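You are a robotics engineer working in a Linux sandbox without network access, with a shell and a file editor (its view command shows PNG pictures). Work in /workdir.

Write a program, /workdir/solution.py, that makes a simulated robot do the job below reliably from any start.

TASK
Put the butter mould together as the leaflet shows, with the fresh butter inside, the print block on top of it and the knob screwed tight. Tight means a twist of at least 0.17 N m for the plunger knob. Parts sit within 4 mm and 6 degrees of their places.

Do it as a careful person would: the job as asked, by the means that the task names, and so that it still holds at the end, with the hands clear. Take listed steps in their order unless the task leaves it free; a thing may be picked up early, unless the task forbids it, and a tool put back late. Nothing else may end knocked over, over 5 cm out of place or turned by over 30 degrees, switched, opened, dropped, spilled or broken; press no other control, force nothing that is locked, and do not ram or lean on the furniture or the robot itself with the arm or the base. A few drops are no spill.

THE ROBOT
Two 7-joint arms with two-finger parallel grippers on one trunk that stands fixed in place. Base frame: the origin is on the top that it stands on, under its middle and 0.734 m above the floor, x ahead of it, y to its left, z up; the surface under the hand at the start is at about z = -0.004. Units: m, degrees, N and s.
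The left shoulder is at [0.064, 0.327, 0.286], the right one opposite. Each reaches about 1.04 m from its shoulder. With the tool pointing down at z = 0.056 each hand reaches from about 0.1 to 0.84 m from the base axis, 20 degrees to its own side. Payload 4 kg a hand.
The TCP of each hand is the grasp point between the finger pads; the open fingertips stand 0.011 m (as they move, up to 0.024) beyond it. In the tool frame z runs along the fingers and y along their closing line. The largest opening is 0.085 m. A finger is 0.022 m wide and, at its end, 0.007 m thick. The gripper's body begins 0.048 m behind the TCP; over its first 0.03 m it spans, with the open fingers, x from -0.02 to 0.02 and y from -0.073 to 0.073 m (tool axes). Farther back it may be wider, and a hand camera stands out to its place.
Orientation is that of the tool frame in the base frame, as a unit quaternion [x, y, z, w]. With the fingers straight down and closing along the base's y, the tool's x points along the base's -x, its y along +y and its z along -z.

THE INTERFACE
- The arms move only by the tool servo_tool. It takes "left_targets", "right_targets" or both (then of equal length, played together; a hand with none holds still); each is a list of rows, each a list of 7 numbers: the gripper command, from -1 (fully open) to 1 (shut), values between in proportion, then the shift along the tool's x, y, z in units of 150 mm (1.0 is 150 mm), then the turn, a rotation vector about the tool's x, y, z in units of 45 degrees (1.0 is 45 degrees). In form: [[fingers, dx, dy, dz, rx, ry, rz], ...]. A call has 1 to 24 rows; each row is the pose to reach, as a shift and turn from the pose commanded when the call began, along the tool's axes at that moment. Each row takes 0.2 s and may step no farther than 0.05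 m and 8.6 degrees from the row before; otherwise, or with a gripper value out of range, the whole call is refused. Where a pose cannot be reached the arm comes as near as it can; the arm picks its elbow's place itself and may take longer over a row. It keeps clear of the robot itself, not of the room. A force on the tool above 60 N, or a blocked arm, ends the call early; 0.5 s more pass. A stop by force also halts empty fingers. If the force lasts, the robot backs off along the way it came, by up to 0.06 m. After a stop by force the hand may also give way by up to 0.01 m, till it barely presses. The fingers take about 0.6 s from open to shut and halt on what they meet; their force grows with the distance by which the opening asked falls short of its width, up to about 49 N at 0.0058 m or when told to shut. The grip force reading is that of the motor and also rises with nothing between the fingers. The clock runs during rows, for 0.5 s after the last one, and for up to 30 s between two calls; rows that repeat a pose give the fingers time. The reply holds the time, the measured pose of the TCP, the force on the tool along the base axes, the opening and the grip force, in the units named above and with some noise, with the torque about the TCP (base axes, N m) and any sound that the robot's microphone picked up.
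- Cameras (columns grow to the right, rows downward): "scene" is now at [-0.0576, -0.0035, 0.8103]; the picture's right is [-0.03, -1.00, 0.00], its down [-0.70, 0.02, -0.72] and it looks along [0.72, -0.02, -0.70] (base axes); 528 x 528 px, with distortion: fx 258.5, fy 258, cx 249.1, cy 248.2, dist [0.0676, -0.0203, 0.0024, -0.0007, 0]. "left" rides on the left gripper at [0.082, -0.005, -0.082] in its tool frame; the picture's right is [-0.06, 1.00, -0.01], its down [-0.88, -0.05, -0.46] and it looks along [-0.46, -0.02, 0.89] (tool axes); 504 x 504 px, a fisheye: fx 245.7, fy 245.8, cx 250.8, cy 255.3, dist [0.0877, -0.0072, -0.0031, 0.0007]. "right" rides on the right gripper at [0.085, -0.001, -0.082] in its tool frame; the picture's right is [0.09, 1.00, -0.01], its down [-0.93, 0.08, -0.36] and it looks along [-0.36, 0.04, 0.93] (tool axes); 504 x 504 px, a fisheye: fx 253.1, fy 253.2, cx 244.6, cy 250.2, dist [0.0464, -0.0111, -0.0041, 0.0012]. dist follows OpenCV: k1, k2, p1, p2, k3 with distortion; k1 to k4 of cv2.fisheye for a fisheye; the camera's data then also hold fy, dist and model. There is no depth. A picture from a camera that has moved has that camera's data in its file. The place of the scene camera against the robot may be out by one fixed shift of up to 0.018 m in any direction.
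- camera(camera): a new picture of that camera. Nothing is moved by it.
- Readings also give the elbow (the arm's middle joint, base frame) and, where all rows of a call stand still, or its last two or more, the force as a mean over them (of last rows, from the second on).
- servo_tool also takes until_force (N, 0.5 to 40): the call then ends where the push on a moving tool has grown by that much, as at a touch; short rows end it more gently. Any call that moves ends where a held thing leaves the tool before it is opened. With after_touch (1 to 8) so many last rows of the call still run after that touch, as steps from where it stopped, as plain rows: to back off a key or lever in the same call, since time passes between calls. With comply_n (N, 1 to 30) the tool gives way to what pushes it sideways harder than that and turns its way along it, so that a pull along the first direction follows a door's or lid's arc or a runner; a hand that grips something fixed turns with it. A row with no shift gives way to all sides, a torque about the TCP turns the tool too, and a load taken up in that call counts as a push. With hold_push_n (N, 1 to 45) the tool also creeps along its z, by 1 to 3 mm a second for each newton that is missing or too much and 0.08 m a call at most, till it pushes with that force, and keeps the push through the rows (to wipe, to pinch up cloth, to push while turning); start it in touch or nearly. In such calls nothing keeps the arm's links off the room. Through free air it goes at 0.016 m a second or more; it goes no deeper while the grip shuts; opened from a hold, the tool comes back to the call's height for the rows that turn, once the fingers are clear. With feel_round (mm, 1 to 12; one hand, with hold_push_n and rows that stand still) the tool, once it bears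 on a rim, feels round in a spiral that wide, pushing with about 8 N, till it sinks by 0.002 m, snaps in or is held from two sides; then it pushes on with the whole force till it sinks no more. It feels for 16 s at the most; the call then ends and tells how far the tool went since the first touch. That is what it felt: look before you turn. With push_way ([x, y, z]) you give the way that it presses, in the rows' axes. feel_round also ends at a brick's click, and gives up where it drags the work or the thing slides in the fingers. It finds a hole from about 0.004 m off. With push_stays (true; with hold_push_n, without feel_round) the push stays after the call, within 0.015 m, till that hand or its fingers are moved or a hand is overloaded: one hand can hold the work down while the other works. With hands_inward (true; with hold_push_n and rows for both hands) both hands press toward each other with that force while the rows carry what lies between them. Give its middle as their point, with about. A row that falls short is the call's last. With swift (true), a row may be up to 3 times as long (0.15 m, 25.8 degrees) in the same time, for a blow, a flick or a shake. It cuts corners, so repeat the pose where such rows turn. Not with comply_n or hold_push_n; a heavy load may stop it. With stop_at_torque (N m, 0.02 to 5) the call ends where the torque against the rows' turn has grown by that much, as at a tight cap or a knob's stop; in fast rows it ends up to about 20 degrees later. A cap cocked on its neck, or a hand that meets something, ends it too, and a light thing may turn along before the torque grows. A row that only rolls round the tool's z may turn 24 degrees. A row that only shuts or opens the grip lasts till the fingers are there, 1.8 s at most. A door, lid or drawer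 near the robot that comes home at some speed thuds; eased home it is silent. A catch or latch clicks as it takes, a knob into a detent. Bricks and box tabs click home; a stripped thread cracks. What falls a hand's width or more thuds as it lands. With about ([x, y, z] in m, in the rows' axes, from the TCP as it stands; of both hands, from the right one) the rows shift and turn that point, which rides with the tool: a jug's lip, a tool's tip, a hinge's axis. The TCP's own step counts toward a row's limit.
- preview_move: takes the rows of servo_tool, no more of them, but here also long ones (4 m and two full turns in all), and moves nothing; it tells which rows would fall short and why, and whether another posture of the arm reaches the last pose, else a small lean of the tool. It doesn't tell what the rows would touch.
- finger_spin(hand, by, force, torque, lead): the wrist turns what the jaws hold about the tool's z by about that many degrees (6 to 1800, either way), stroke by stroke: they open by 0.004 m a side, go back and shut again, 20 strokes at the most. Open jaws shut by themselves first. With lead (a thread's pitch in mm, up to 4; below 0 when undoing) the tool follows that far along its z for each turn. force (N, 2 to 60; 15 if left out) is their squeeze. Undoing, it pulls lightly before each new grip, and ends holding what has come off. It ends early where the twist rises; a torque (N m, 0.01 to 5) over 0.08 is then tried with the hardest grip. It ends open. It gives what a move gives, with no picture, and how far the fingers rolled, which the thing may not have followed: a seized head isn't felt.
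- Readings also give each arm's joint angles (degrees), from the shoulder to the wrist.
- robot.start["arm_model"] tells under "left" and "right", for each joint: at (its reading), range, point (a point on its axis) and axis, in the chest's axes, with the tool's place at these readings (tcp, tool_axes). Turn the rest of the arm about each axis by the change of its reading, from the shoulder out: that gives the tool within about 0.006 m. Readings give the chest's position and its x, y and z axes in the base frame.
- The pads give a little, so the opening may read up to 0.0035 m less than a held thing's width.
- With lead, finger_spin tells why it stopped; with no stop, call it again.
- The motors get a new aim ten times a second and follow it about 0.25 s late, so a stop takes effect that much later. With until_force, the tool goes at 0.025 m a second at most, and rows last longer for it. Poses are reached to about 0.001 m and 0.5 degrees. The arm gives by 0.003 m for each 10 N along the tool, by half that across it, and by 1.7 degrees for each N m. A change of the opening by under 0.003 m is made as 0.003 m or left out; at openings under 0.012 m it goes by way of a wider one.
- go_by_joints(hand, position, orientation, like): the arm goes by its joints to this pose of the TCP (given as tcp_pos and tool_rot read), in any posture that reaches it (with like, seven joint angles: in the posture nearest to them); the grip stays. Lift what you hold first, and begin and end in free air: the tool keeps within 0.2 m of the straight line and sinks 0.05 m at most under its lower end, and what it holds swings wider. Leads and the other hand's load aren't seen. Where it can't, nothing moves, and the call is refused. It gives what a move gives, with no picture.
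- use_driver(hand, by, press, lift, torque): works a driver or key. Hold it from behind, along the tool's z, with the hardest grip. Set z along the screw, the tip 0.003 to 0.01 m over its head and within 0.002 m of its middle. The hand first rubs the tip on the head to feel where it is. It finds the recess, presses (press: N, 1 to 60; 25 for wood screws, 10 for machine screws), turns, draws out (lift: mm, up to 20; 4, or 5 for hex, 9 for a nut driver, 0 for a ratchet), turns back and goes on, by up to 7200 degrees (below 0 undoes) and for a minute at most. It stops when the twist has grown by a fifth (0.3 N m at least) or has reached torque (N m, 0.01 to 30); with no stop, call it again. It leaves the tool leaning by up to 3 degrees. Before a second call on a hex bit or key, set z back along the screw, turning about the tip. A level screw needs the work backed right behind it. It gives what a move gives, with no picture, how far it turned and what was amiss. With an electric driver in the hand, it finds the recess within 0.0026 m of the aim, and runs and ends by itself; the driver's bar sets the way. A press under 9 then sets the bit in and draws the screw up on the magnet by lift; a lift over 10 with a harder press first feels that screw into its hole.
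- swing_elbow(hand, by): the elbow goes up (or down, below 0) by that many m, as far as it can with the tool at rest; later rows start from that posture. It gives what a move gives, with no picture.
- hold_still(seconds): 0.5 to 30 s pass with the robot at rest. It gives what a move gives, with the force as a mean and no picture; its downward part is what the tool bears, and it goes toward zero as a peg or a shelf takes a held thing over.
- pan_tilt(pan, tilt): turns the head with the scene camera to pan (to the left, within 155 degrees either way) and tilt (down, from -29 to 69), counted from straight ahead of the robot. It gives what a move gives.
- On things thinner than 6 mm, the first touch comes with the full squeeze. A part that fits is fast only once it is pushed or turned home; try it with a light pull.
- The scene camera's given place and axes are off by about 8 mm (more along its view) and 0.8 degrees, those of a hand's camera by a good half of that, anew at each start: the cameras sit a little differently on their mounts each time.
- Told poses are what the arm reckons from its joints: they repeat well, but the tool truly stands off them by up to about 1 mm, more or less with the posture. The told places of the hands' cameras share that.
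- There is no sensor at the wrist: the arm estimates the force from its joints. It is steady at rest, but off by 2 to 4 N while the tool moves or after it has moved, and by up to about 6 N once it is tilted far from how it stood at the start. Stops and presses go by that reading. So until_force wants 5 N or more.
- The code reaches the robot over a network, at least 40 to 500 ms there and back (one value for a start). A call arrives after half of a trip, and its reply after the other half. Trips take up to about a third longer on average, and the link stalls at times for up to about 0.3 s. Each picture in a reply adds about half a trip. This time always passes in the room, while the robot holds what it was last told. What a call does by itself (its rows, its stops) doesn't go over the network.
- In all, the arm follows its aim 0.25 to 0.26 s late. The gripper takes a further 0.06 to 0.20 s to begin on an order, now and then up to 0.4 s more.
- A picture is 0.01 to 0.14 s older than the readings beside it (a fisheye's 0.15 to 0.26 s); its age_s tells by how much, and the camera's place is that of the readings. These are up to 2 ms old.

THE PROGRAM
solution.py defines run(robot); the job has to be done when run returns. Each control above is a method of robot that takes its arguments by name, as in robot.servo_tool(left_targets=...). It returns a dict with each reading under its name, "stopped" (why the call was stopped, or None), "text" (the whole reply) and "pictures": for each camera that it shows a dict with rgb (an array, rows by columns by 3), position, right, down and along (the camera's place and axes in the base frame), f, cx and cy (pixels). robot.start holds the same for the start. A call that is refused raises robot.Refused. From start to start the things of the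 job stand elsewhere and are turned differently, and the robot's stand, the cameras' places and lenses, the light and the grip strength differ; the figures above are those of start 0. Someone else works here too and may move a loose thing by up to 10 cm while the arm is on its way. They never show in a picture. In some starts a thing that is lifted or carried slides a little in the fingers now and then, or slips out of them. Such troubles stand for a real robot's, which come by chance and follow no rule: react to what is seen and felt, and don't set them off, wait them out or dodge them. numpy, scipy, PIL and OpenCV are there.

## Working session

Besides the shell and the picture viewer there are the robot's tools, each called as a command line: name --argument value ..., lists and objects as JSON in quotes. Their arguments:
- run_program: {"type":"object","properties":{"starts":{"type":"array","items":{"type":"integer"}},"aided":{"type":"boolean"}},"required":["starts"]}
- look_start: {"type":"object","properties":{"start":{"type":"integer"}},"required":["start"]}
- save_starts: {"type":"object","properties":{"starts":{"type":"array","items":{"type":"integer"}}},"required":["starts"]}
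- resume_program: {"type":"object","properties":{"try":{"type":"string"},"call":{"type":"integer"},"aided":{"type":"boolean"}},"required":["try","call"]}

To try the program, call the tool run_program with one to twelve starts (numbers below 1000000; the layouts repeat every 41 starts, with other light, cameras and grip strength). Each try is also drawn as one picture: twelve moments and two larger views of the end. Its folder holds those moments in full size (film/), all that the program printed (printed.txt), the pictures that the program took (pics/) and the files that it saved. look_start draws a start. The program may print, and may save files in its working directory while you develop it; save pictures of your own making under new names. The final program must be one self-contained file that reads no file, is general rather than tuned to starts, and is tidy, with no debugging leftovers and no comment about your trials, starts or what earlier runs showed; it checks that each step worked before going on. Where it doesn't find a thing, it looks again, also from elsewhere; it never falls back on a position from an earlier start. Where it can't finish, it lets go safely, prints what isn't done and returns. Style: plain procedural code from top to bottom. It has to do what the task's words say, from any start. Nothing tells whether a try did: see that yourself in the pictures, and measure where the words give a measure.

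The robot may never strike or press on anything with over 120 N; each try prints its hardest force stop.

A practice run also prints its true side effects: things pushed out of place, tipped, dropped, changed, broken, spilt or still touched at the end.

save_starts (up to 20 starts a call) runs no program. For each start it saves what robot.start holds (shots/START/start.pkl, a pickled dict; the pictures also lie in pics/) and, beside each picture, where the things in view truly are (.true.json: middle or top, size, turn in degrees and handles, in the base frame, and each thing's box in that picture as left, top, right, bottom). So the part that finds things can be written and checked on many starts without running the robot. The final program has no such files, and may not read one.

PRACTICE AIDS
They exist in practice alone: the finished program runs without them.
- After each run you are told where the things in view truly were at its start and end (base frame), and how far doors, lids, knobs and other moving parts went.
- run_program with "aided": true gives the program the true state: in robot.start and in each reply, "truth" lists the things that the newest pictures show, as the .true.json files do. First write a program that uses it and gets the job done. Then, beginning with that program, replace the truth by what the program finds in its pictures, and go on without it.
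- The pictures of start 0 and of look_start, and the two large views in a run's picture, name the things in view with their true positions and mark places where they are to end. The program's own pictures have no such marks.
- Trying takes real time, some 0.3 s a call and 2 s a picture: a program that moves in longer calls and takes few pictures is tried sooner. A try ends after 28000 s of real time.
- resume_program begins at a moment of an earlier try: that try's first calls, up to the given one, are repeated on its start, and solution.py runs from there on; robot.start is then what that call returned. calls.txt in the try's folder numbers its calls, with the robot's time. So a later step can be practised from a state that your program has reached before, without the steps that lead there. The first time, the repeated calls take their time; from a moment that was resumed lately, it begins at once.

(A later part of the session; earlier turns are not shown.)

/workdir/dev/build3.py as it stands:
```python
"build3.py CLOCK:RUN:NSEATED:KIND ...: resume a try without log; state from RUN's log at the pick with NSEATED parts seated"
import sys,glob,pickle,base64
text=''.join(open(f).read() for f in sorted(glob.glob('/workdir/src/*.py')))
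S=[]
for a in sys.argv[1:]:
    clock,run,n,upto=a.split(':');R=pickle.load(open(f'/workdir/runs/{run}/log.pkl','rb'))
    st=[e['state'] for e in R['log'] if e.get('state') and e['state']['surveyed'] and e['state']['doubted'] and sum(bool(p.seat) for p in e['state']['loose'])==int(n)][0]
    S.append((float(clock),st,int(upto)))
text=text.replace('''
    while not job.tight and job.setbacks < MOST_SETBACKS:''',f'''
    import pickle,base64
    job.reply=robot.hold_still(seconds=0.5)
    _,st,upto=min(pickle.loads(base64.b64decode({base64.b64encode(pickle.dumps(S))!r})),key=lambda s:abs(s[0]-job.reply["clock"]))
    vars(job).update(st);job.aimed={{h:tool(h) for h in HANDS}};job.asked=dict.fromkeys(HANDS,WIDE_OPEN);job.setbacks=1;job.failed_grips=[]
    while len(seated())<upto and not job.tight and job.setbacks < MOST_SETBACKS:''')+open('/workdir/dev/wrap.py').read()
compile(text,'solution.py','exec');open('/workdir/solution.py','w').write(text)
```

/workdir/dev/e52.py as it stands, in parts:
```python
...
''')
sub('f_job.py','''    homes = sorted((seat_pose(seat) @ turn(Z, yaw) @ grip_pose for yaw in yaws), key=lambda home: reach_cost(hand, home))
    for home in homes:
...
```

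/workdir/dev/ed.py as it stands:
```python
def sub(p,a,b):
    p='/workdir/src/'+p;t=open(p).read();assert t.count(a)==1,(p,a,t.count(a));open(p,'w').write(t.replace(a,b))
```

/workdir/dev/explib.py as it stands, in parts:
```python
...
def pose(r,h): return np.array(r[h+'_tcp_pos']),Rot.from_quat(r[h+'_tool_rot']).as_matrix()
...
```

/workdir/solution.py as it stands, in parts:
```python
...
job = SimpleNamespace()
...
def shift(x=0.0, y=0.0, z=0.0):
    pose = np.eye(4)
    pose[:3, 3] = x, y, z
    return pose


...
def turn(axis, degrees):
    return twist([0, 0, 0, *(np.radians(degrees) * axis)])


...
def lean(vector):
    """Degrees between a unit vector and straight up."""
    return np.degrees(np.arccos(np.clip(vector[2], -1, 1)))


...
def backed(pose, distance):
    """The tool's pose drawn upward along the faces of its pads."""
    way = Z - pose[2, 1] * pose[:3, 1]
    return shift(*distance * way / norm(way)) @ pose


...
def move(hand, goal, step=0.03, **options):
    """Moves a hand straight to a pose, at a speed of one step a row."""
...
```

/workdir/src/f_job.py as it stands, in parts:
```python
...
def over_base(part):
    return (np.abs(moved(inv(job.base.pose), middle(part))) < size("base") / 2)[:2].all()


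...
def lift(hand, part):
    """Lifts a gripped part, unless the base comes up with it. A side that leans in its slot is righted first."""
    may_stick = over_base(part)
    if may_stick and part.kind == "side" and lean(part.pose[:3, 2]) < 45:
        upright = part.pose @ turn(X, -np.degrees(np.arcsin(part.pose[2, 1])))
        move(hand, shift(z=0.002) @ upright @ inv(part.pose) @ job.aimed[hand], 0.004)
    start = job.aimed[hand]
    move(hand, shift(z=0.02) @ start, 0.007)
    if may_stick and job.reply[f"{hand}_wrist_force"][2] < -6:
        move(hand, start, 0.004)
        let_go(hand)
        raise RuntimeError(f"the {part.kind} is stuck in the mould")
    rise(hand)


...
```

View /workdir/runs/066_start714779/film.png

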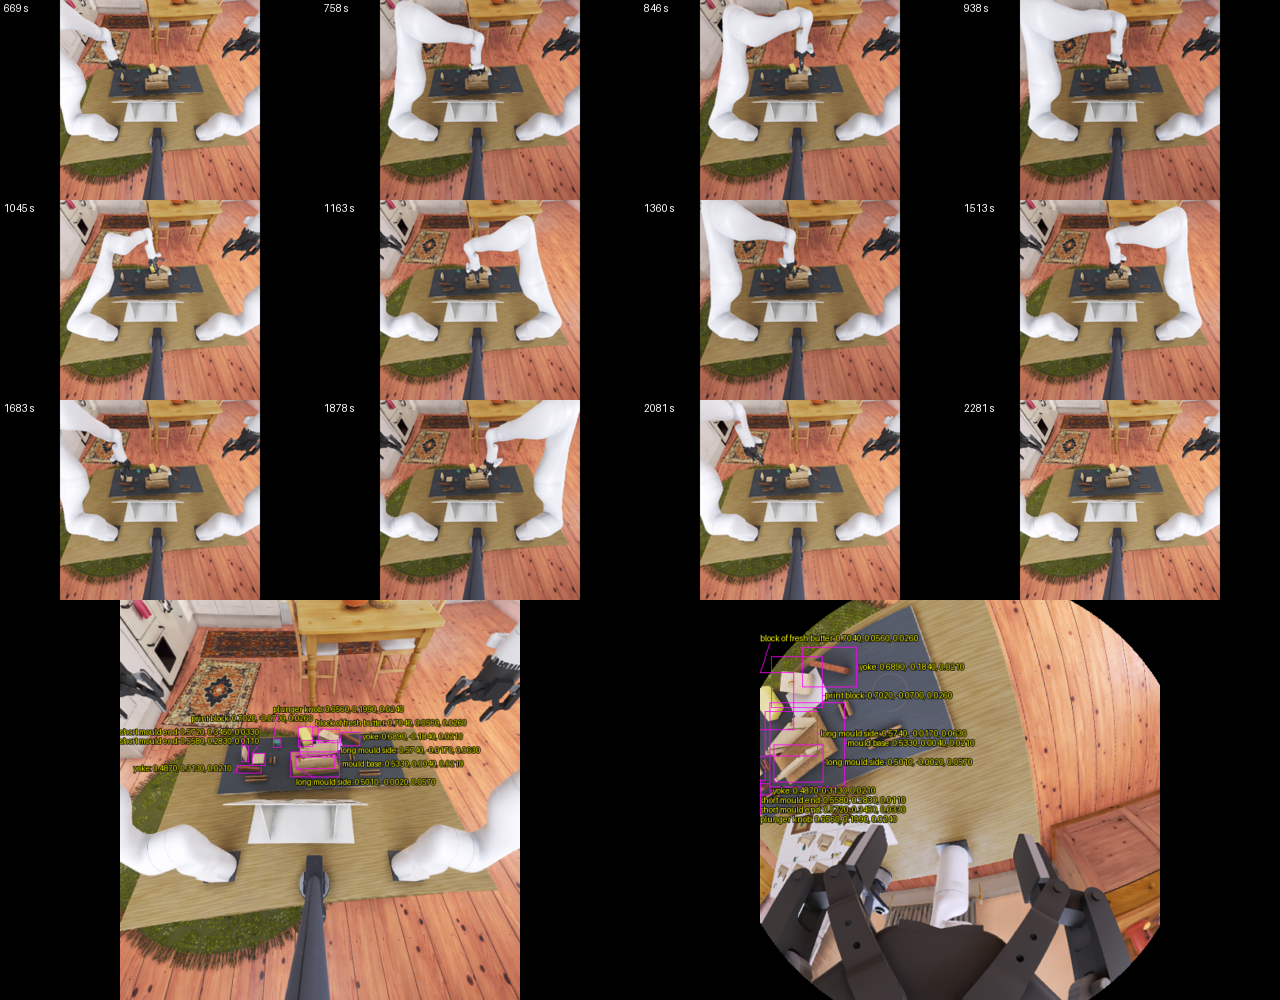

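```bash
cd /workdir && n=$(grep -n "pick side" runs/066_start714779/log.txt | head -1 | cut -d: -f1); sed -n "$n,$((n+40))p" runs/066_start714779/log.txt | cut -c1-260
```

```text
    pick side left cost 2.27 [542.5, -7.6, 63.1] d[3.5, 0.0, 68.3] r[-0.0, -168.0, -0.0] 0.03496
77 t903.3 go_by l  p[557.7, -0.8, 189.9] F[-2.5, 1.3, -1.0] w85.3 g0.0 q[21, 59, 0, 39, -25, 100, 63]
79 camera ['left']
    track side *0.77 d[0.2, -0.2, 0.1] r[0.0, -0.0, -0.1] | 0.77 
80 t907.0 servo l  p[576.2, 0.2, 130.2] F[-3.5, 2.1, -0.4] w85.3 g0.0
82 camera ['left']
    track side *0.89 d[0.1, -0.1, 0.1] r[-0.0, 0.0, 0.1] | 0.89 
83 t910.7 servo l  p[576.1, 0.4, 130.1] F[-3.7, 2.1, -0.4] w34.5 g0.1
84 t911.8 servo l  p[572.2, 0.3, 121.3] F[-3.2, 2.7, -0.2] w34.5 g0.1
85 t914.3 servo l {'until_force': 8} p[559.0, -0.6, 94.9] F[-2.5, 1.0, 0.1] w34.5 g0.0
86 t915.8 servo l  p[559.0, -0.4, 94.7] F[-2.5, 1.0, 0.2] w14.5 g0.0
87 t918.5 servo l  p[558.9, -0.8, 94.0] F[0.2, 1.8, -2.0] w11.2 g23.3
    grip side 11 11.2 23.3
88 t920.9 servo l  p[532.2, -2.7, 111.0] F[4.6, 0.6, 3.5] w12.7 g27.7
89 t922.5 servo l  p[528.0, -2.8, 121.9] F[-0.5, 1.5, -9.3] w10.7 g19.8
90 t923.9 servo l  p[533.2, -2.6, 115.4] F[-0.5, -0.6, -3.1] w10.7 g19.5
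91 t925.6 servo l  p[534.0, -2.7, 115.9] F[1.9, 0.2, -1.8] w20.5 g2.2
92 t928.3 servo l  p[533.5, -3.1, 151.7] F[-1.2, -0.6, 2.1] w20.5 g0.1
93 t930.0 servo l  p[533.6, -3.0, 152.1] F[-1.3, -0.7, 2.0] w84.8 g0.1
    TROUBLE the side is stuck in the mould
94 t931.3 servo l  p[533.8, -2.4, 191.6] F[-2.5, 1.2, -0.6] w84.8 g0.1
95 t937.0 go_by l  p[495.2, 3.8, 219.7] F[1.5, 1.9, 0.0] w84.8 g0.1 q[34, 36, -4, 73, 2, 72, 159]
97 camera ['left']
98 t944.6 go_by l  p[521.1, -46.4, 220.1] F[-0.3, 3.4, -1.0] w84.8 g0.0 q[40, 43, 1, 58, 0, 78, 69]
100 camera ['left']
101 t951.9 go_by l  p[570.6, -20.5, 220.0] F[-1.1, -0.4, -0.3] w84.8 g0.0 q[34, 47, 0, 51, 0, 82, -17]
103 camera ['left']
104 t959.4 go_by l  p[544.8, 29.8, 219.3] F[1.0, 0.1, -0.8] w84.8 g0.2 q[32, 39, 2, 66, -1, 75, -103]
106 camera ['left']
    seek side [532.8, -8.4, 80.5] 0.74[ 0.553 -0.008  0.063] 0.74[ 0.553 -0.008  0.063] 0.69[ 0.553 -0.008  0.063]
107 t973.2 go_by l  p[546.4, -15.5, 145.2] F[-0.6, 0.7, 0.7] w84.8 g0.0 q[35, 47, 0, 65, 0, 68, -85]
109 camera ['left']
110 t982.3 go_by l  p[549.4, 1.0, 145.4] F[-0.2, 0.4, 1.0] w84.8 g0.1 q[33, 46, -1, 68, 1, 66, 36]
112 camera ['left']
113 t991.3 go_by l  p[562.6, -10.3, 144.9] F[0.0, 0.3, 0.1] w84.8 g0.1 q[34, 48, -1, 63, 0, 69, 156]
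115 camera ['left']
    examine side [552.8, -8.3, 63.1] 0.84(28) 0.77(28) 0.54(151) 0.57(151)
    examine side [550.9, 18.9, 59.1] 0.48(28) 0.39(28) 0.35(151) 0.42(150)
    examined side 0.8409 [553.0, -8.1, 63.1] 28.25
    sits ('side', 0, -33, 18, 0) [23.6, -19.7, 5.3] d[-23.5, -6.7, 9.2] r[28.0, 3.8, 0.1]
116 t995.2 servo l  p[562.6, -10.1, 190.0] F[1.0, 1.0, -0.7] w84.8 g0.0
```

```bash
cd /workdir && cat src/a_head.py; cat src/d_motion.py
```

```text
"""Puts the butter mould together: sides, ends, yokes, butter, print block, knob.

Every part is found and measured by fitting its edges to the hand cameras' pictures.
Poses are 4 x 4 matrices in the base frame; lengths are in metres, shapes in millimetres.
"""
from contextlib import suppress
from functools import lru_cache
from itertools import islice, product
from types import SimpleNamespace

import cv2
import numpy as np
from numpy.linalg import inv, norm
from scipy.ndimage import uniform_filter
from scipy.spatial.transform import Rotation

HANDS = ("right", "left")
OTHER = {"right": "left", "left": "right"}
X, Y, Z = np.eye(3)

job = SimpleNamespace()


# ---------------------------------------------------------------- poses

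def shift(x=0.0, y=0.0, z=0.0):
    pose = np.eye(4)
    pose[:3, 3] = x, y, z
    return pose


def twist(step):
    """The pose for a shift and a rotation vector."""
    pose = shift(*step[:3])
    pose[:3, :3] = cv2.Rodrigues(np.array(step[3:6], float))[0]
    return pose


def turn(axis, degrees):
    return twist([0, 0, 0, *(np.radians(degrees) * axis)])


def about(point, motion):
    """The same motion, made about a point instead of the origin."""
    return shift(*point) @ motion @ shift(*-point)


def moved(pose, points):
    return np.asarray(points) @ pose[:3, :3].T + pose[:3, 3]


def rotation_vector(pose):
    return Rotation.from_matrix(pose[:3, :3]).as_rotvec()


def angle_between(a, b):
    return np.degrees(norm(rotation_vector(inv(a) @ b)))


def heading(vector):
    return np.degrees(np.arctan2(vector[1], vector[0]))


def lean(vector):
    """Degrees between a unit vector and straight up."""
    return np.degrees(np.arccos(np.clip(vector[2], -1, 1)))


# ---------------------------------------------------------------- shapes
# A part's origin is under its middle as it stands; x is its length and y its thickness.

def mirrored(axis, *boxes):
    twins = [list(box) for box in boxes]
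    for twin in twins:
        twin[2 * axis:2 * axis + 2] = -twin[2 * axis + 1], -twin[2 * axis]
    return [*boxes, *twins]


def lathed(*rings):
    angles = np.linspace(0, 2 * np.pi, 32, endpoint=False)
    return np.array([(r * np.cos(a), r * np.sin(a), z) for r, z in rings for a in angles])


def rounded_block(half, radius):
    ways = np.array([way for way in product((0, 0.5, 1), repeat=3) if max(way) == 1])
    corner = np.subtract(half, radius) + radius * ways / norm(ways, axis=1)[:, None]
    return np.vstack([corner * signs for signs in product((-1, 1), repeat=3)]) + half[2] * Z


SHARP = {
    "board": [[-435, 435, -170, 170, -12, 0]],
    "leaflet": [[-210, 210, 0, 3, 0, 297]],
    "base": [[-110, 110, -65, 65, 0, 18], [-90.8, 90.8, -27, 27, 18, 30],
             *mirrored(1, [-90.8, 90.8, 39, 65, 18, 30]), *mirrored(0, [90.8, 110, -65, 65, 18, 30])],
    "side": [[-49.8, 49.8, -5.5, 5.5, 1.8, 66], [-88, 88, -3.5, 3.5, 0, 1.8],
             *mirrored(0, [49.8, 60.3, -5.5, 5.5, 1.8, 12], [49.8, 60.3, -5.5, 1.5, 12, 66],
                       [60.3, 67.3, -5.5, 5.5, 1.8, 66], [67.3, 82.7, -5.5, 5.5, 1.8, 58],
                       [82.7, 90, -5.5, 5.5, 1.8, 66])],
    "end": [[-31, 31, -4.5, 4.5, 2.1, 54], [-29, 29, -2.5, 2.5, 0, 2.1]],
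    "yoke": [[-39.4, 39.4, -7, 7, 15, 30], *mirrored(0, [39.4, 52.8, -7, 7, 1.6, 30])],
    "print block": [[-49.4, 49.4, -26.5, 26.5, 2.2, 28]],
}
ROUND = {
    "butter": [rounded_block((48, 25.5, 20), 3.5)],
    "knob": [lathed((17, 20.3), (17, 31.8), (14, 34.7), (6, 36.8)), lathed((11, 0), (11, 24))],
}
UNSEEN = {
    "board": mirrored(0, [218, 318, 87, 113, 0, 12], [186, 211, -23, 13, 0, 12]),
    "leaflet": [[-210, 210, 3, 60, 0, 290]],
    "print block": [[-3.5, 3.5, -3.5, 3.5, 28, 40]],
    "butter": [[-46, 46, -22.4, 22.4, 1.7, 38.2]],
    "knob": [[-11.8, 11.8, -11.8, 11.8, 20.5, 32], [-15.5, 15.5, -6, 6, 20.5, 32],
             [-6, 6, -15.5, 15.5, 20.5, 32], [-7.5, 7.5, -7.5, 7.5, 0.2, 35]],
}
# The blocks of a part that the jaws may take.
CORES = {
    "side": [[-90, 90, -5.5, 5.5, 0, 66]],
    "end": [[-31, 31, -4.5, 4.5, 0, 54]],
    "yoke": [[-52.8, 52.8, -7, 7, 15, 30]],
    "butter": [[-48, 48, -25.5, 25.5, 0, 40]],
    "print block": [[-49.4, 49.4, -26.5, 26.5, 0, 28]],
    "knob": [[-17, 17, -17, 17, 17, 37], [-11, 11, -11, 11, -5, 17]],
}


def scaled(kind, millimetres):
    return np.array(millimetres, float) * (0.001 if kind == "leaflet" else 0.001 * job.scale)


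def solid(kind):
    """Boxes (box, axis, low or high) that fill a part."""
    return scaled(kind, SHARP.get(kind, []) + UNSEEN.get(kind, [])).reshape(-1, 3, 2)


@lru_cache(None)
def nominal_corners(kind):
    if kind in ROUND:
        return np.vstack(ROUND[kind])
    return np.array([corner for box in SHARP[kind] for corner in product(*np.reshape(box, (3, 2)))])


def size(kind):
    return scaled(kind, nominal_corners(kind).max(0) * (2, 2, 1))


def corners(part):
    return moved(part.pose, scaled(part.kind, nominal_corners(part.kind)))


def cores(kind):
    return scaled(kind, CORES[kind]).reshape(-1, 3, 2)


def middle(part):
    return moved(part.pose, size(part.kind)[2] / 2 * Z)


def new_part(kind, pose=None):
    return SimpleNamespace(kind=kind, pose=pose, last=None, seat=None)


def gap_to_boxes(points, boxes):
    """Each point's distance from the nearest box; below 0 inside one."""
    beyond = np.maximum(boxes[:, :, 0] - points[:, None], points[:, None] - boxes[:, :, 1])
    return (norm(np.maximum(beyond, 0), axis=2) + np.minimum(beyond.max(2), 0)).min(1)


@lru_cache(None)
def sharp_edges(kind):
    """Short strokes along a part's outer edges, in millimetres.

    A stroke is four points: its two ends, and a point just beside it on each face that meets there.
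    """
    boxes = np.reshape(SHARP[kind], (-1, 3, 2)).astype(float)
    spacing = 24 if kind in ("board", "leaflet") else 6
    strokes = []
    for box, axis in product(boxes, range(3)):
        across = [a for a in range(3) if a != axis]
        count = max(1, round(np.ptp(box[axis]) / spacing))
        marks = np.linspace(*box[axis], 4 * count + 1)[1::2].reshape(-1, 2)
        for corner, ends in product(product(*box[across]), marks):
            stroke = np.zeros((4, 3))
            stroke[:, across], stroke[:, axis] = corner, (*ends, ends.mean(), ends.mean())
            stroke[[2, 3], across] += 0.02 * np.sign(box[across].mean(1) - corner)
            around = np.repeat(stroke[:2], 4, axis=0)
            around[:, across] += list(product((-0.1, 0.1), repeat=2)) * 2
            if (gap_to_boxes(around, boxes) < 0).sum() == 2:
                strokes.append(stroke)
    return np.array(strokes)


def outline(cloud, eye):
    """Strokes along the outline of a convex cloud of points, as seen from eye."""
    rays = cloud - eye
    ahead = rays.mean(0) / norm(rays.mean(0))
    flat = rays @ np.linalg.svd(ahead[None])[2][1:].T / (rays @ ahead)[:, None]
    rim = cloud[cv2.convexHull((1000 * flat).astype(np.float32), returnPoints=False)[:, 0]]
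    rim = np.vstack([rim, rim[:1]])
    way = np.r_[0, np.cumsum(norm(np.diff(rim, axis=0), axis=1))]
    marks = np.arange(0.001, way[-1] - 0.001, 0.004)[:, None] + (-0.001, 0.001)
    ends = np.stack([np.interp(marks, way, rim[:, axis]) for axis in range(3)], -1)
    beside = 0.999 * ends.mean(1, keepdims=True) + 0.001 * cloud.mean(0)
    return np.hstack([ends, beside, beside])


def finger_reach(width):
    """How far the fingertips stand beyond the TCP; they swing forward as they close."""
    return np.sqrt(0.05715 ** 2 - (width / 2 - 0.0049) ** 2) - 0.0325


def hand_boxes(width):
    """The fingers, opened to that width, the gripper, the wrist and the camera in the tool frame."""
    tip, half = finger_reach(width), width / 2
    fingers = mirrored(1, [-0.011, 0.011, half, half + 0.0075, tip - 0.02, tip],
                       [-0.011, 0.011, half, half + 0.014, tip - 0.038, tip - 0.02],
                       [-0.019, 0.019, half, half + 0.032, tip - 0.062, tip - 0.038])
    wide = 0.06 + 0.3 * half
    return np.reshape(fingers + [[-0.02, 0.02, -wide, wide, -0.1, tip - 0.06],
                                 [-0.045, 0.045, -0.045, 0.045, -0.33, -0.075],
                                 [0.04, 0.11, -0.025, 0.025, -0.14, -0.092]], (-1, 3, 2))


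def hidden(points, eye, pose, boxes):
    """Which points the boxes, placed at pose, hide from eye."""
    back = inv(pose)
    starts = moved(back, points)
    rays = moved(back, eye) - starts + 1e-12
    enter, leave = np.zeros((len(boxes), len(points))), np.ones((len(boxes), len(points)))
    for axis in range(3):
        low = (boxes[:, axis, :1] + 5e-5 - starts[:, axis]) / rays[:, axis]
        high = (boxes[:, axis, 1:] - 5e-5 - starts[:, axis]) / rays[:, axis]
        enter, leave = np.maximum(enter, np.minimum(low, high)), np.minimum(leave, np.maximum(low, high))
    return ((enter < leave) & (leave < 1)).any(0)


# ---------------------------------------------------------------- the arms

SHOULDER = {"left": np.array([0.06, 0.329, 0.2858]), "right": np.array([0.06, -0.329, 0.2858])}
JOINT_SIGNS = {"left": (-1, 1, 1, 1, 1, 1, 1), "right": (1, 1, -1, 1, -1, 1, -1)}
JOINT_LIMITS = (165, 120, 165, 141, 165, 113, 166)
UPPER_ARM, FOREARM, WRIST = 0.4208, 0.3143, 0.3095
WIDE_OPEN = 0.085
CARRY_HEIGHT, HIGH = 0.19, 0.38
PARKED = {"left": shift(0.42, 0.48, HIGH) @ turn(Z, 203) @ turn(Y, 180),
          "right": shift(0.42, -0.44, HIGH) @ turn(Z, 163) @ turn(Y, 180)}
EDGE_POINTS = np.array([way for way in product(np.linspace(0, 1, 9), repeat=3) if sum(0 < s < 1 for s in way) < 2])


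def joint_angles(hand, pose, roll):
    """The elbow-up joint angles for a pose, with the upper arm rolled by so many degrees. None if out of range."""
    wrist = moved(pose, -WRIST * Z) - SHOULDER[hand]
    cosine = (wrist @ wrist - UPPER_ARM ** 2 - FOREARM ** 2) / (2 * UPPER_ARM * FOREARM)
    if abs(cosine) > 0.93:
        return None
    bend, roll, radius = np.arccos(cosine), np.radians(roll), norm(wrist[:2])
    ahead, aside = FOREARM * np.sin(bend) * np.array([np.cos(roll), np.sin(roll)])
    if abs(aside) > 0.9 * radius:
        return None
    yaw = np.arctan2(wrist[1], wrist[0]) - np.arcsin(aside / radius)
    pitch = np.arctan2(np.sqrt(radius ** 2 - aside ** 2), wrist[2]) - np.arctan2(ahead, UPPER_ARM + FOREARM * cosine)
    forearm = Rotation.from_euler("ZYZ", [yaw, pitch, roll]) * Rotation.from_euler("y", bend)
    rest = forearm.as_matrix().T @ pose[:3, :3] * (-1, -1, 1)
    angles = np.degrees([yaw, pitch, roll, bend, np.arctan2(rest[1, 2], rest[0, 2]),
                         np.arccos(np.clip(rest[2, 2], -1, 1)), np.arctan2(rest[2, 1], -rest[2, 0])])
    return angles * JOINT_SIGNS[hand] if (np.abs(angles) < JOINT_LIMITS).all() else None


def posture(hand, *poses):
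    """Joint angles for the first pose from which the arm reaches the others too. None if there are none."""
    for roll in (0, 18, -18, 36, -36):
        found = [joint_angles(hand, pose, roll) for pose in poses]
        if all(angles is not None for angles in found) and np.ptp(found, axis=0).max() < 90:
            return found[0]
    return None


def within_reach(hand, pose):
    """The pose itself, or else the nearest one that the arm can take clear of the leaflet."""
    outward = (moved(pose, -WRIST * Z) - SHOULDER[hand]) * (1, 1, 0)
    to_ease = outward * (0.45 / norm(outward) - 1)
    for share, yaw in product(np.linspace(0, 1, 21), (0, 15, -15)):
        near = shift(*share * to_ease) @ about(pose[:3, 3], turn(Z, yaw)) @ pose
        while near[2, 3] < HIGH - 0.01 and not clear_of_leaflet(near, 0.03):
            near = shift(z=0.01) @ near
        if posture(hand, near) is not None:
            return near
    raise RuntimeError(f"the {hand} hand can't get near {np.round(pose[:3, 3], 2)}")


def at_height(pose, z):
    return shift(z=z - pose[2, 3]) @ pose


def above(hand, pose, z=CARRY_HEIGHT):
    """The pose at the carrying height, drawn toward the shoulder if the arm would be stretched too far."""
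    raised = at_height(pose, z)
    wrist = moved(raised, -WRIST * Z) - SHOULDER[hand]
    farthest = np.sqrt(0.715 ** 2 - wrist[2] ** 2)
    return shift(*wrist[:2] * min(0, farthest / norm(wrist[:2]) - 1)) @ raised


def backed(pose, distance):
    """The tool's pose drawn upward along the faces of its pads."""
    way = Z - pose[2, 1] * pose[:3, 1]
    return shift(*distance * way / norm(way)) @ pose


def gap_between(pose, boxes, other_pose, other_boxes):
    """The least gap between two sets of boxes, judged by points along their edges."""
    def gap(pose, boxes, solids):
        points = boxes[:, None, :, 0] + EDGE_POINTS * np.ptp(boxes, axis=2)[:, None]
        return gap_to_boxes(moved(pose, points.reshape(-1, 3)), solids).min()

    relative = inv(other_pose) @ pose
    return min(gap(relative, boxes, other_boxes), gap(inv(relative), other_boxes, boxes))


def is_clear(pose, boxes, obstacles, margin):
    nearest_first = sorted(obstacles, key=lambda part: norm((part.pose - pose)[:, 3]))
    return all(gap_between(pose, boxes, part.pose, solid(part.kind)) > margin for part in nearest_first)


def clear_of_leaflet(pose, margin):
    return job.leaflet.pose is None or is_clear(pose, hand_boxes(WIDE_OPEN), [job.leaflet], margin)


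def tool(hand):
    pose = shift(*job.reply[f"{hand}_tcp_pos"])
    pose[:3, :3] = Rotation.from_quat(job.reply[f"{hand}_tool_rot"]).as_matrix()
    return pose


def opening(hand):
    return job.reply[f"{hand}_gripper_width"]


def call(control, aims=None, **arguments):
    """Works a control of the robot; a held part goes with its hand. True unless the call was stopped."""
    held = job.held
    in_hand = inv(tool(held.hand)) @ held.part.pose if held else None
    job.reply = getattr(job.robot, control)(**arguments)
    job.aimed.update(aims or {})
    for hand in HANDS:
        if job.reply["stopped"] or control == "finger_spin" or norm((tool(hand) - job.aimed[hand])[:, 3]) > 0.006:
            job.aimed[hand] = tool(hand)
    if held:
        held.part.pose = tool(held.hand) @ in_hand
        if opening(held.hand) < held.width - 0.006 or job.reply[f"{held.hand}_finger_force"] < 0.5:
            job.held, job.doubted = None, [held.part]
            raise RuntimeError(f"the {held.part.kind} slipped out of the fingers")
    return not job.reply["stopped"]


def only_slid():
    """Whether the last call was stopped for a part that the fingers do still hold."""
    return "left the tool" in str(job.reply["stopped"])


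def servo_row(width, way):
    fingers = np.clip(1 - 2 * width / WIDE_OPEN, -1, 1)
    return np.r_[fingers, way[:3, 3] / 0.15, np.degrees(rotation_vector(way)) / 45].tolist()


def follow(hand, poses, **options):
    """Moves a hand through poses, one a row. True unless something stopped it."""
    rows = [servo_row(job.asked[hand], inv(job.aimed[hand]) @ pose) for pose in poses]
    return call("servo_tool", {hand: poses[-1]}, **{f"{hand}_targets": rows}, **options)


def move(hand, goal, step=0.03, **options):
    """Moves a hand straight to a pose, at a speed of one step a row."""
    start = job.aimed[hand]
    way = np.r_[(inv(start) @ goal)[:3, 3], rotation_vector(inv(start) @ goal)]
    count = int(np.clip(np.ceil(max(norm(way[:3]) / step, np.degrees(norm(way[3:])) / 5)), 1, 24))
    free = follow(hand, [start @ twist(way * row / count) for row in range(1, count + 1)], **options)
    return move(hand, goal, step, **options) if only_slid() else free


def set_fingers(hand, width, rows=1):
    """Brings the jaws to an opening, evenly over so many rows."""
    widths, job.asked[hand] = np.linspace(job.asked[hand], width, rows + 1)[1:], width
    call("servo_tool", **{f"{hand}_targets": [servo_row(width, np.eye(4)) for width in widths]})


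def rise(hand, z=CARRY_HEIGHT):
    if tool(hand)[2, 3] < z - 0.002:
        move(hand, above(hand, job.aimed[hand], z), 0.02)


def swing(hand, pose, angles):
    """Goes to a pose by the joints, in the posture nearest to these angles."""
    while not call("go_by_joints", {hand: pose}, hand=hand, position=pose[:3, 3].tolist(), like=angles.tolist(),
                   orientation=Rotation.from_matrix(pose[:3, :3]).as_quat().tolist()):
        if not only_slid():
            raise RuntimeError(f"the {hand} arm {job.reply['stopped']}")


def upright_stops(hand, goal, angles, height):
    """Poses over the hand and over its goal, with the fingers straight down and the wrist wound as it is there."""
    stops = []
    for pose, joints in (tool(hand), job.reply[f"{hand}_joint angles"]), (goal, angles):
        spot = shift(*pose[:2, 3], max(pose[2, 3], height))
        choice = [within_reach(hand, spot @ turn(Z, yaw) @ turn(Y, 180)) for yaw in range(0, 360, 30)]
        stops.append(choice[np.argmin([abs(posture(hand, stop)[6] - joints[6]) for stop in choice])])
    return stops


def routes(hand, goal, angles):
    """Yields the stops on ever wider ways to a pose: low unless the leaflet is near, high up, round by the side."""
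    line, leaflet = np.linspace(tool(hand)[:3, 3], goal[:3, 3], 20), job.leaflet.pose
    if leaflet is not None and gap_to_boxes(moved(inv(leaflet), line), solid("leaflet")).min() > 0.1:
        yield []
        yield upright_stops(hand, goal, angles, 0.25)
    yield [within_reach(hand, at_height(stop, HIGH)) for stop in (tool(hand), goal) if stop[2, 3] < HIGH - 0.03]
    here, there = upright_stops(hand, goal, angles, HIGH)
    yield [here, PARKED[hand], there]


def travel(hand, goal, *later):
    """Goes to a pose in free air, in a posture that suits the later poses too."""
    angles = posture(hand, goal, *later)
    trouble = RuntimeError(f"the {hand} hand can't reach {np.round(goal[:3, 3], 2)}")
    for stops in [] if angles is None else routes(hand, goal, angles):
        try:
            for stop in stops:
                swing(hand, stop, posture(hand, stop))
            swing(hand, goal, angles)
            return
        except job.robot.Refused as refusal:
            trouble = refusal
    raise trouble


def park(hand):
    if norm(tool(hand)[:3, 3] - PARKED[hand][:3, 3]) > 0.01:
        rise(hand)
        travel(hand, PARKED[hand])


def look(*cameras):
    """New views from these cameras, taken with the robot at rest."""
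    call("hold_still", seconds=0.5)
    hands = [(tool(hand), opening(hand)) for hand in HANDS]
    return [make_view(camera, job.robot.camera(camera=camera)["pictures"][camera], hands) for camera in cameras]


def viewpoint(centre, x, y, z, yaw, tilt=0):
    """The tool's pose with its camera at x, y, z from centre, facing toward yaw and tipped up by tilt."""
    return centre @ shift(x, y, z) @ turn(Z, yaw) @ turn(Y, 180 - tilt) @ shift(-0.08, 0, 0.08)


def skeleton(hand, pose):
    """Points along the middle of the arm and the hand."""
    angles = np.radians(posture(hand, within_reach(hand, pose)) * JOINT_SIGNS[hand])
    elbow = SHOULDER[hand] + Rotation.from_euler("ZY", angles[:2]).apply(UPPER_ARM * Z)
    joints = SHOULDER[hand], elbow, moved(pose, -WRIST * Z), pose[:3, 3]
    return np.linspace(joints[:-1], joints[1:], 8).reshape(-1, 3)


def watch(hand, point, route):
    """Brings the idle hand's camera to bear on a point, clear of the poses on the other hand's route."""
    ends = [skeleton(OTHER[hand], pose) for pose in (tool(OTHER[hand]), *route)]
    swept = np.vstack([np.linspace(a, b, 10).reshape(-1, 3) for a, b in zip(ends, ends[1:])])
    centres = [shift(*point[:2]) @ turn(Z, bearing * np.sign(SHOULDER[hand][1]))
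               for bearing in (60, 45, 75, 90, 30, 105)]
    end_on_last = sorted(centres, key=lambda centre: abs(centre[:, 0] @ route[-1][:, 1]) < 0.42)
    for distance, centre in product((0.34, 0.39, 0.44), end_on_last):
        pose = viewpoint(centre, distance, 0, 0.28, 180, 32)
        if (posture(hand, pose) is not None and clear_of_leaflet(pose, 0.05)
                and norm(swept[:, None] - skeleton(hand, pose), axis=2).min() > 0.21):
            if norm((tool(hand) - pose)[:, 3]) > 0.02:
                rise(hand)
                travel(hand, pose)
            return
    park(hand)


def look_from(hand, poses):
    """Views from the hand's camera at these poses, or as near as it gets, in the order that turns the wrist least."""
    park(OTHER[hand])
    rise(hand)
    poses = sorted((within_reach(hand, pose) for pose in poses), key=lambda pose: posture(hand, pose)[6])
    first, last = (abs(posture(hand, poses[end])[6] - job.reply[f"{hand}_joint angles"][6]) for end in (0, -1))
    views = []
    for pose in poses if first < last else poses[::-1]:
        with suppress(job.robot.Refused):
            travel(hand, pose)
        views += look(hand)
    return views
```

```bash
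cd /workdir && cat > dev/t70.py <<'E'
import glob,re,numpy as np
R=[]
for f in sorted(glob.glob('/workdir/runs/0[3-6]*/log.txt')):
    L=open(f).read().split('\n')
    for i,l in enumerate(L):
        if l.startswith('    grip ') and i+1<len(L):
            m=[re.search(r'p\[(.*?)\] F\[(.*?)\]',L[j]) for j in (i-2,i-1,i+1)]
            if all(m):
                p=[eval(x.group(1)) for x in m];F=[eval(x.group(2)) for x in m]
                if p[2][2]-p[1][2]>10: R.append((F[2][2],F[2][2]-F[0][2],l.split()[1],f.split('/')[-2]))
print(len(R));
for r in sorted(R)[:14]:print(r)
print()
for r in sorted(R,key=lambda r:r[1])[:14]:print(r)
E
python3 dev/t70.py
```

```text
872
(-8.1, -8.5, 'side', '065_start714779')
(-5.7, -5.5, 'butter', '047_start75')
(-5.6, -6.6, 'print', '049_start75')
(-5.0, -5.6, 'butter', '032_start46')
(-5.0, -1.7000000000000002, 'knob', '032_start44')
(-4.9, -5.800000000000001, 'butter', '049_start104')
(-4.9, -3.5000000000000004, 'side', '032_start44')
(-4.6, -3.5999999999999996, 'butter', '038_start59')
(-4.4, -1.9000000000000004, 'side', '032_start64')
(-4.3, -4.3999999999999995, 'side', '049_start104')
(-4.2, -4.2, 'butter', '049_start75')
(-4.1, -4.3999999999999995, 'side', '032_start46')
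(-4.1, -3.1999999999999997, 'end', '032_start44')
(-4.0, -4.5, 'print', '053_start118')

(-1.9, -8.7, 'side', '053_start118')
(-8.1, -8.5, 'side', '065_start714779')
(-5.6, -6.6, 'print', '049_start75')
(-1.6, -5.9, 'butter', '032_start64')
(-4.9, -5.800000000000001, 'butter', '049_start104')
(-5.0, -5.6, 'butter', '032_start46')
(-3.3, -5.6, 'end', '050_start109')
(-5.7, -5.5, 'butter', '047_start75')
(-3.7, -5.2, 'yoke', '032_start46')
(-2.8, -5.1, 'yoke', '030_start14')
(-3.0, -5.1, 'butter', '038_start55')
(-3.3, -5.1, 'butter', '047_start75')
(-3.3, -5.1, 'knob', '050_start109')
(-0.7, -4.9, 'side', '031_start74')
```

```bash
cd /workdir/dev && python3 - <<'E'
from ed import sub
sub('f_job.py','''    """Lifts a gripped part, unless the base comes up with it. A side that leans in its slot is righted first."""
    may_stick = over_base(part)
    if may_stick and part.kind == "side" and lean(part.pose[:3, 2]) < 45:
        upright = part.pose @ turn(X, -np.degrees(np.arcsin(part.pose[2, 1])))
        move(hand, shift(z=0.002) @ upright @ inv(part.pose) @ job.aimed[hand], 0.004)
    start = job.aimed[hand]
    move(hand, shift(z=0.02) @ start, 0.007)
''','''    """Lifts a gripped part, unless the base comes up with it."""
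    start, may_stick = job.aimed[hand], over_base(part)
    move(hand, backed(start, 0.02) if may_stick else shift(z=0.02) @ start, 0.007)
''')
E
cd .. && python3 dev/build3.py 418:062_start714779:3:4 670:062_start714779:3:5 788:062_start714779:3:5 && grep -n -A12 "def lift" solution.py
```

```text
1469:def lift(hand, part):
1470-    """Lifts a gripped part, unless the base comes up with it."""
1471-    start, may_stick = job.aimed[hand], over_base(part)
1472-    move(hand, backed(start, 0.02) if may_stick else shift(z=0.02) @ start, 0.007)
1473-    if may_stick and job.reply[f"{hand}_wrist_force"][2] < -6:
1474-        move(hand, start, 0.004)
1475-        let_go(hand)
1476-        raise RuntimeError(f"the {part.kind} is stuck in the mould")
1477-    rise(hand)
1478-
1479-
1480-def pick(way):
1481-    hand, part, grip = way.hand, way.part, way.grip
```

resume_program --try "058_start714779" --call 291

```text
start 714779: the program ran to its end; ended at 2155 s after 598 calls; force stops 0; side effects: none; picture: runs/067_start714779/film.png
truly, at the start (base frame, m): mould base middle [0.497, 0.009, 0.021], turned 94.0 degrees; long mould side middle [0.475, -0.262, 0.039], turned -86.0 degrees; short mould end middle [0.574, -0.186, 0.033], turned -86.0 degrees; yoke middle [0.689, -0.184, 0.021], turned -37.0 degrees; long mould side middle [0.414, 0.29, 0.039], turned 95.0 degrees; short mould end middle [0.548, 0.211, 0.033], turned -86.0 degrees; yoke middle [0.487, 0.313, 0.021], turned 175.0 degrees; block of fresh butter middle [0.704, 0.056, 0.026], turned 21.0 degrees; print block middle [0.702, -0.07, 0.026], turned 58.0 degrees; plunger knob middle [0.656, 0.199, 0.024], turned -178.0 degrees; black work board middle [0.556, 0.013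, 0.006], turned 94.0 degrees; butter mould leaflet middle [0.239, 0.052, 0.127], turned 90.0 degrees
truly, at the end (base frame, m): mould base middle [0.51, 0.001, 0.021], turned 94.0 degrees; long mould side middle [0.543, 0.004, 0.057], turned 94.0 degrees; short mould end middle [0.513, -0.053, 0.063], turned -86.0 degrees; yoke middle [0.515, -0.073, 0.083], turned -87.0 degrees; long mould side middle [0.477, -0.001, 0.057], turned -86.0 degrees; short mould end middle [0.505, 0.056, 0.063], turned -86.0 degrees; yoke middle [0.487, 0.313, 0.021], turned 175.0 degrees; block of fresh butter middle [0.704, 0.056, 0.026], turned 21.0 degrees; print block middle [0.702, -0.07, 0.026], turned 58.0 degrees; plunger knob middle [0.656, 0.199, 0.024], turned -178.0 degrees
Setback: the side is stuck in the mould.
Setback: the side is stuck in the mould.
Setback: the end is not where it was.
Not done: yoke not in its place, butter not in its place, print block not in its place, knob not in its place, knob not tight.
cpu 159 calls 598
```

```bash
cd /workdir && grep -E "TROUBLE|LOST|pick |examined" runs/067_start714779/log.txt | cut -c1-170 | head -50; grep -n -A10 "def lift" src/f_job.py
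```

```text
    examined end 0.8371 [570.9, 345.1, 34.4] 0.2611
    LOST ('side', 0, -33, 18, 0)
    LOST ('end', -55, 0, 30, 90)
    examined end 0.6793 [496.1, -6.7, 40.9] 90.97
    examined side 0.8171 [542.7, -7.7, 63.0] 27.19
    pick side left cost 2.27 [542.7, -7.7, 63.0] d[3.5, 0.0, 68.3] r[-0.0, -168.0, -0.0] 0.03496
    TROUBLE the side is stuck in the mould
    examined side 0.8439 [545.4, -7.7, 62.9] 28.36
    pick side left cost 2.32 [545.4, -7.7, 62.9] d[3.5, 0.0, 68.3] r[-0.0, -168.0, -0.0] 0.03496
    TROUBLE the side is stuck in the mould
    examined side 0.8171 [551.2, -6.6, 61.1] 36.48
    pick side left cost 3.56 [551.2, -6.6, 61.1] d[6.8, 0.0, 68.8] r[-0.0, -156.0, -0.0] 0.03496
    examined side 0.855 [652.7, 351.3, 40.0] 0.237
    pick end right cost 0.99 [496.1, -6.7, 40.9] d[2.5, 19.6, 26.9] r[89.6, -9.4, -9.4] 0.07781
    TROUBLE the end is not where it was
    examined end 0.7187 [508.5, 27.8, 41.7] 89.17
    examined end 0.402 [508.5, -29.0, 45.6] 67.42
    examined end 0.6929 [509.6, 28.1, 41.7] 90.56
    examined end 0.3323 [501.9, 56.1, 72.0] 4.931
    examined end 0.2089 [506.5, -4.2, 39.1] 80.32
    pick end left cost 0.10 [508.5, 27.8, 41.7] d[0.0, 15.9, 26.9] r[69.3, -69.3, 69.3] 0.085
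    examined end 0.6625 [557.9, 280.0, 12.3] 90.18
    examined end 0.6857 [557.8, 280.0, 12.6] 90.16
    examined end 0.6827 [557.9, 280.1, 12.3] 90.16
    pick side left cost 0.92 [652.8, 351.3, 39.9] d[-0.0, 0.0, 66.5] r[0.0, 180.0, 0.0] 0.03496
    pick end left cost 0.85 [557.8, 280.0, 12.6] d[0.0, 15.9, 26.9] r[69.3, 69.3, -69.3] 0.085
    pick end left cost 0.59 [570.9, 345.2, 33.9] d[-0.0, 0.0, 56.5] r[0.0, 180.0, 0.0] 0.03297
    pick yoke right cost 0.46 [688.9, -184.6, 21.9] d[-0.0, 0.0, 44.0] r[0.0, 180.0, 0.0] 0.03795
218:def lift(hand, part):
219-    """Lifts a gripped part, unless the base comes up with it."""
220-    start, may_stick = job.aimed[hand], over_base(part)
221-    move(hand, backed(start, 0.02) if may_stick else shift(z=0.02) @ start, 0.007)
222-    if may_stick and job.reply[f"{hand}_wrist_force"][2] < -6:
223-        move(hand, start, 0.004)
224-        let_go(hand)
225-        raise RuntimeError(f"the {part.kind} is stuck in the mould")
226-    rise(hand)
227-
228-
```

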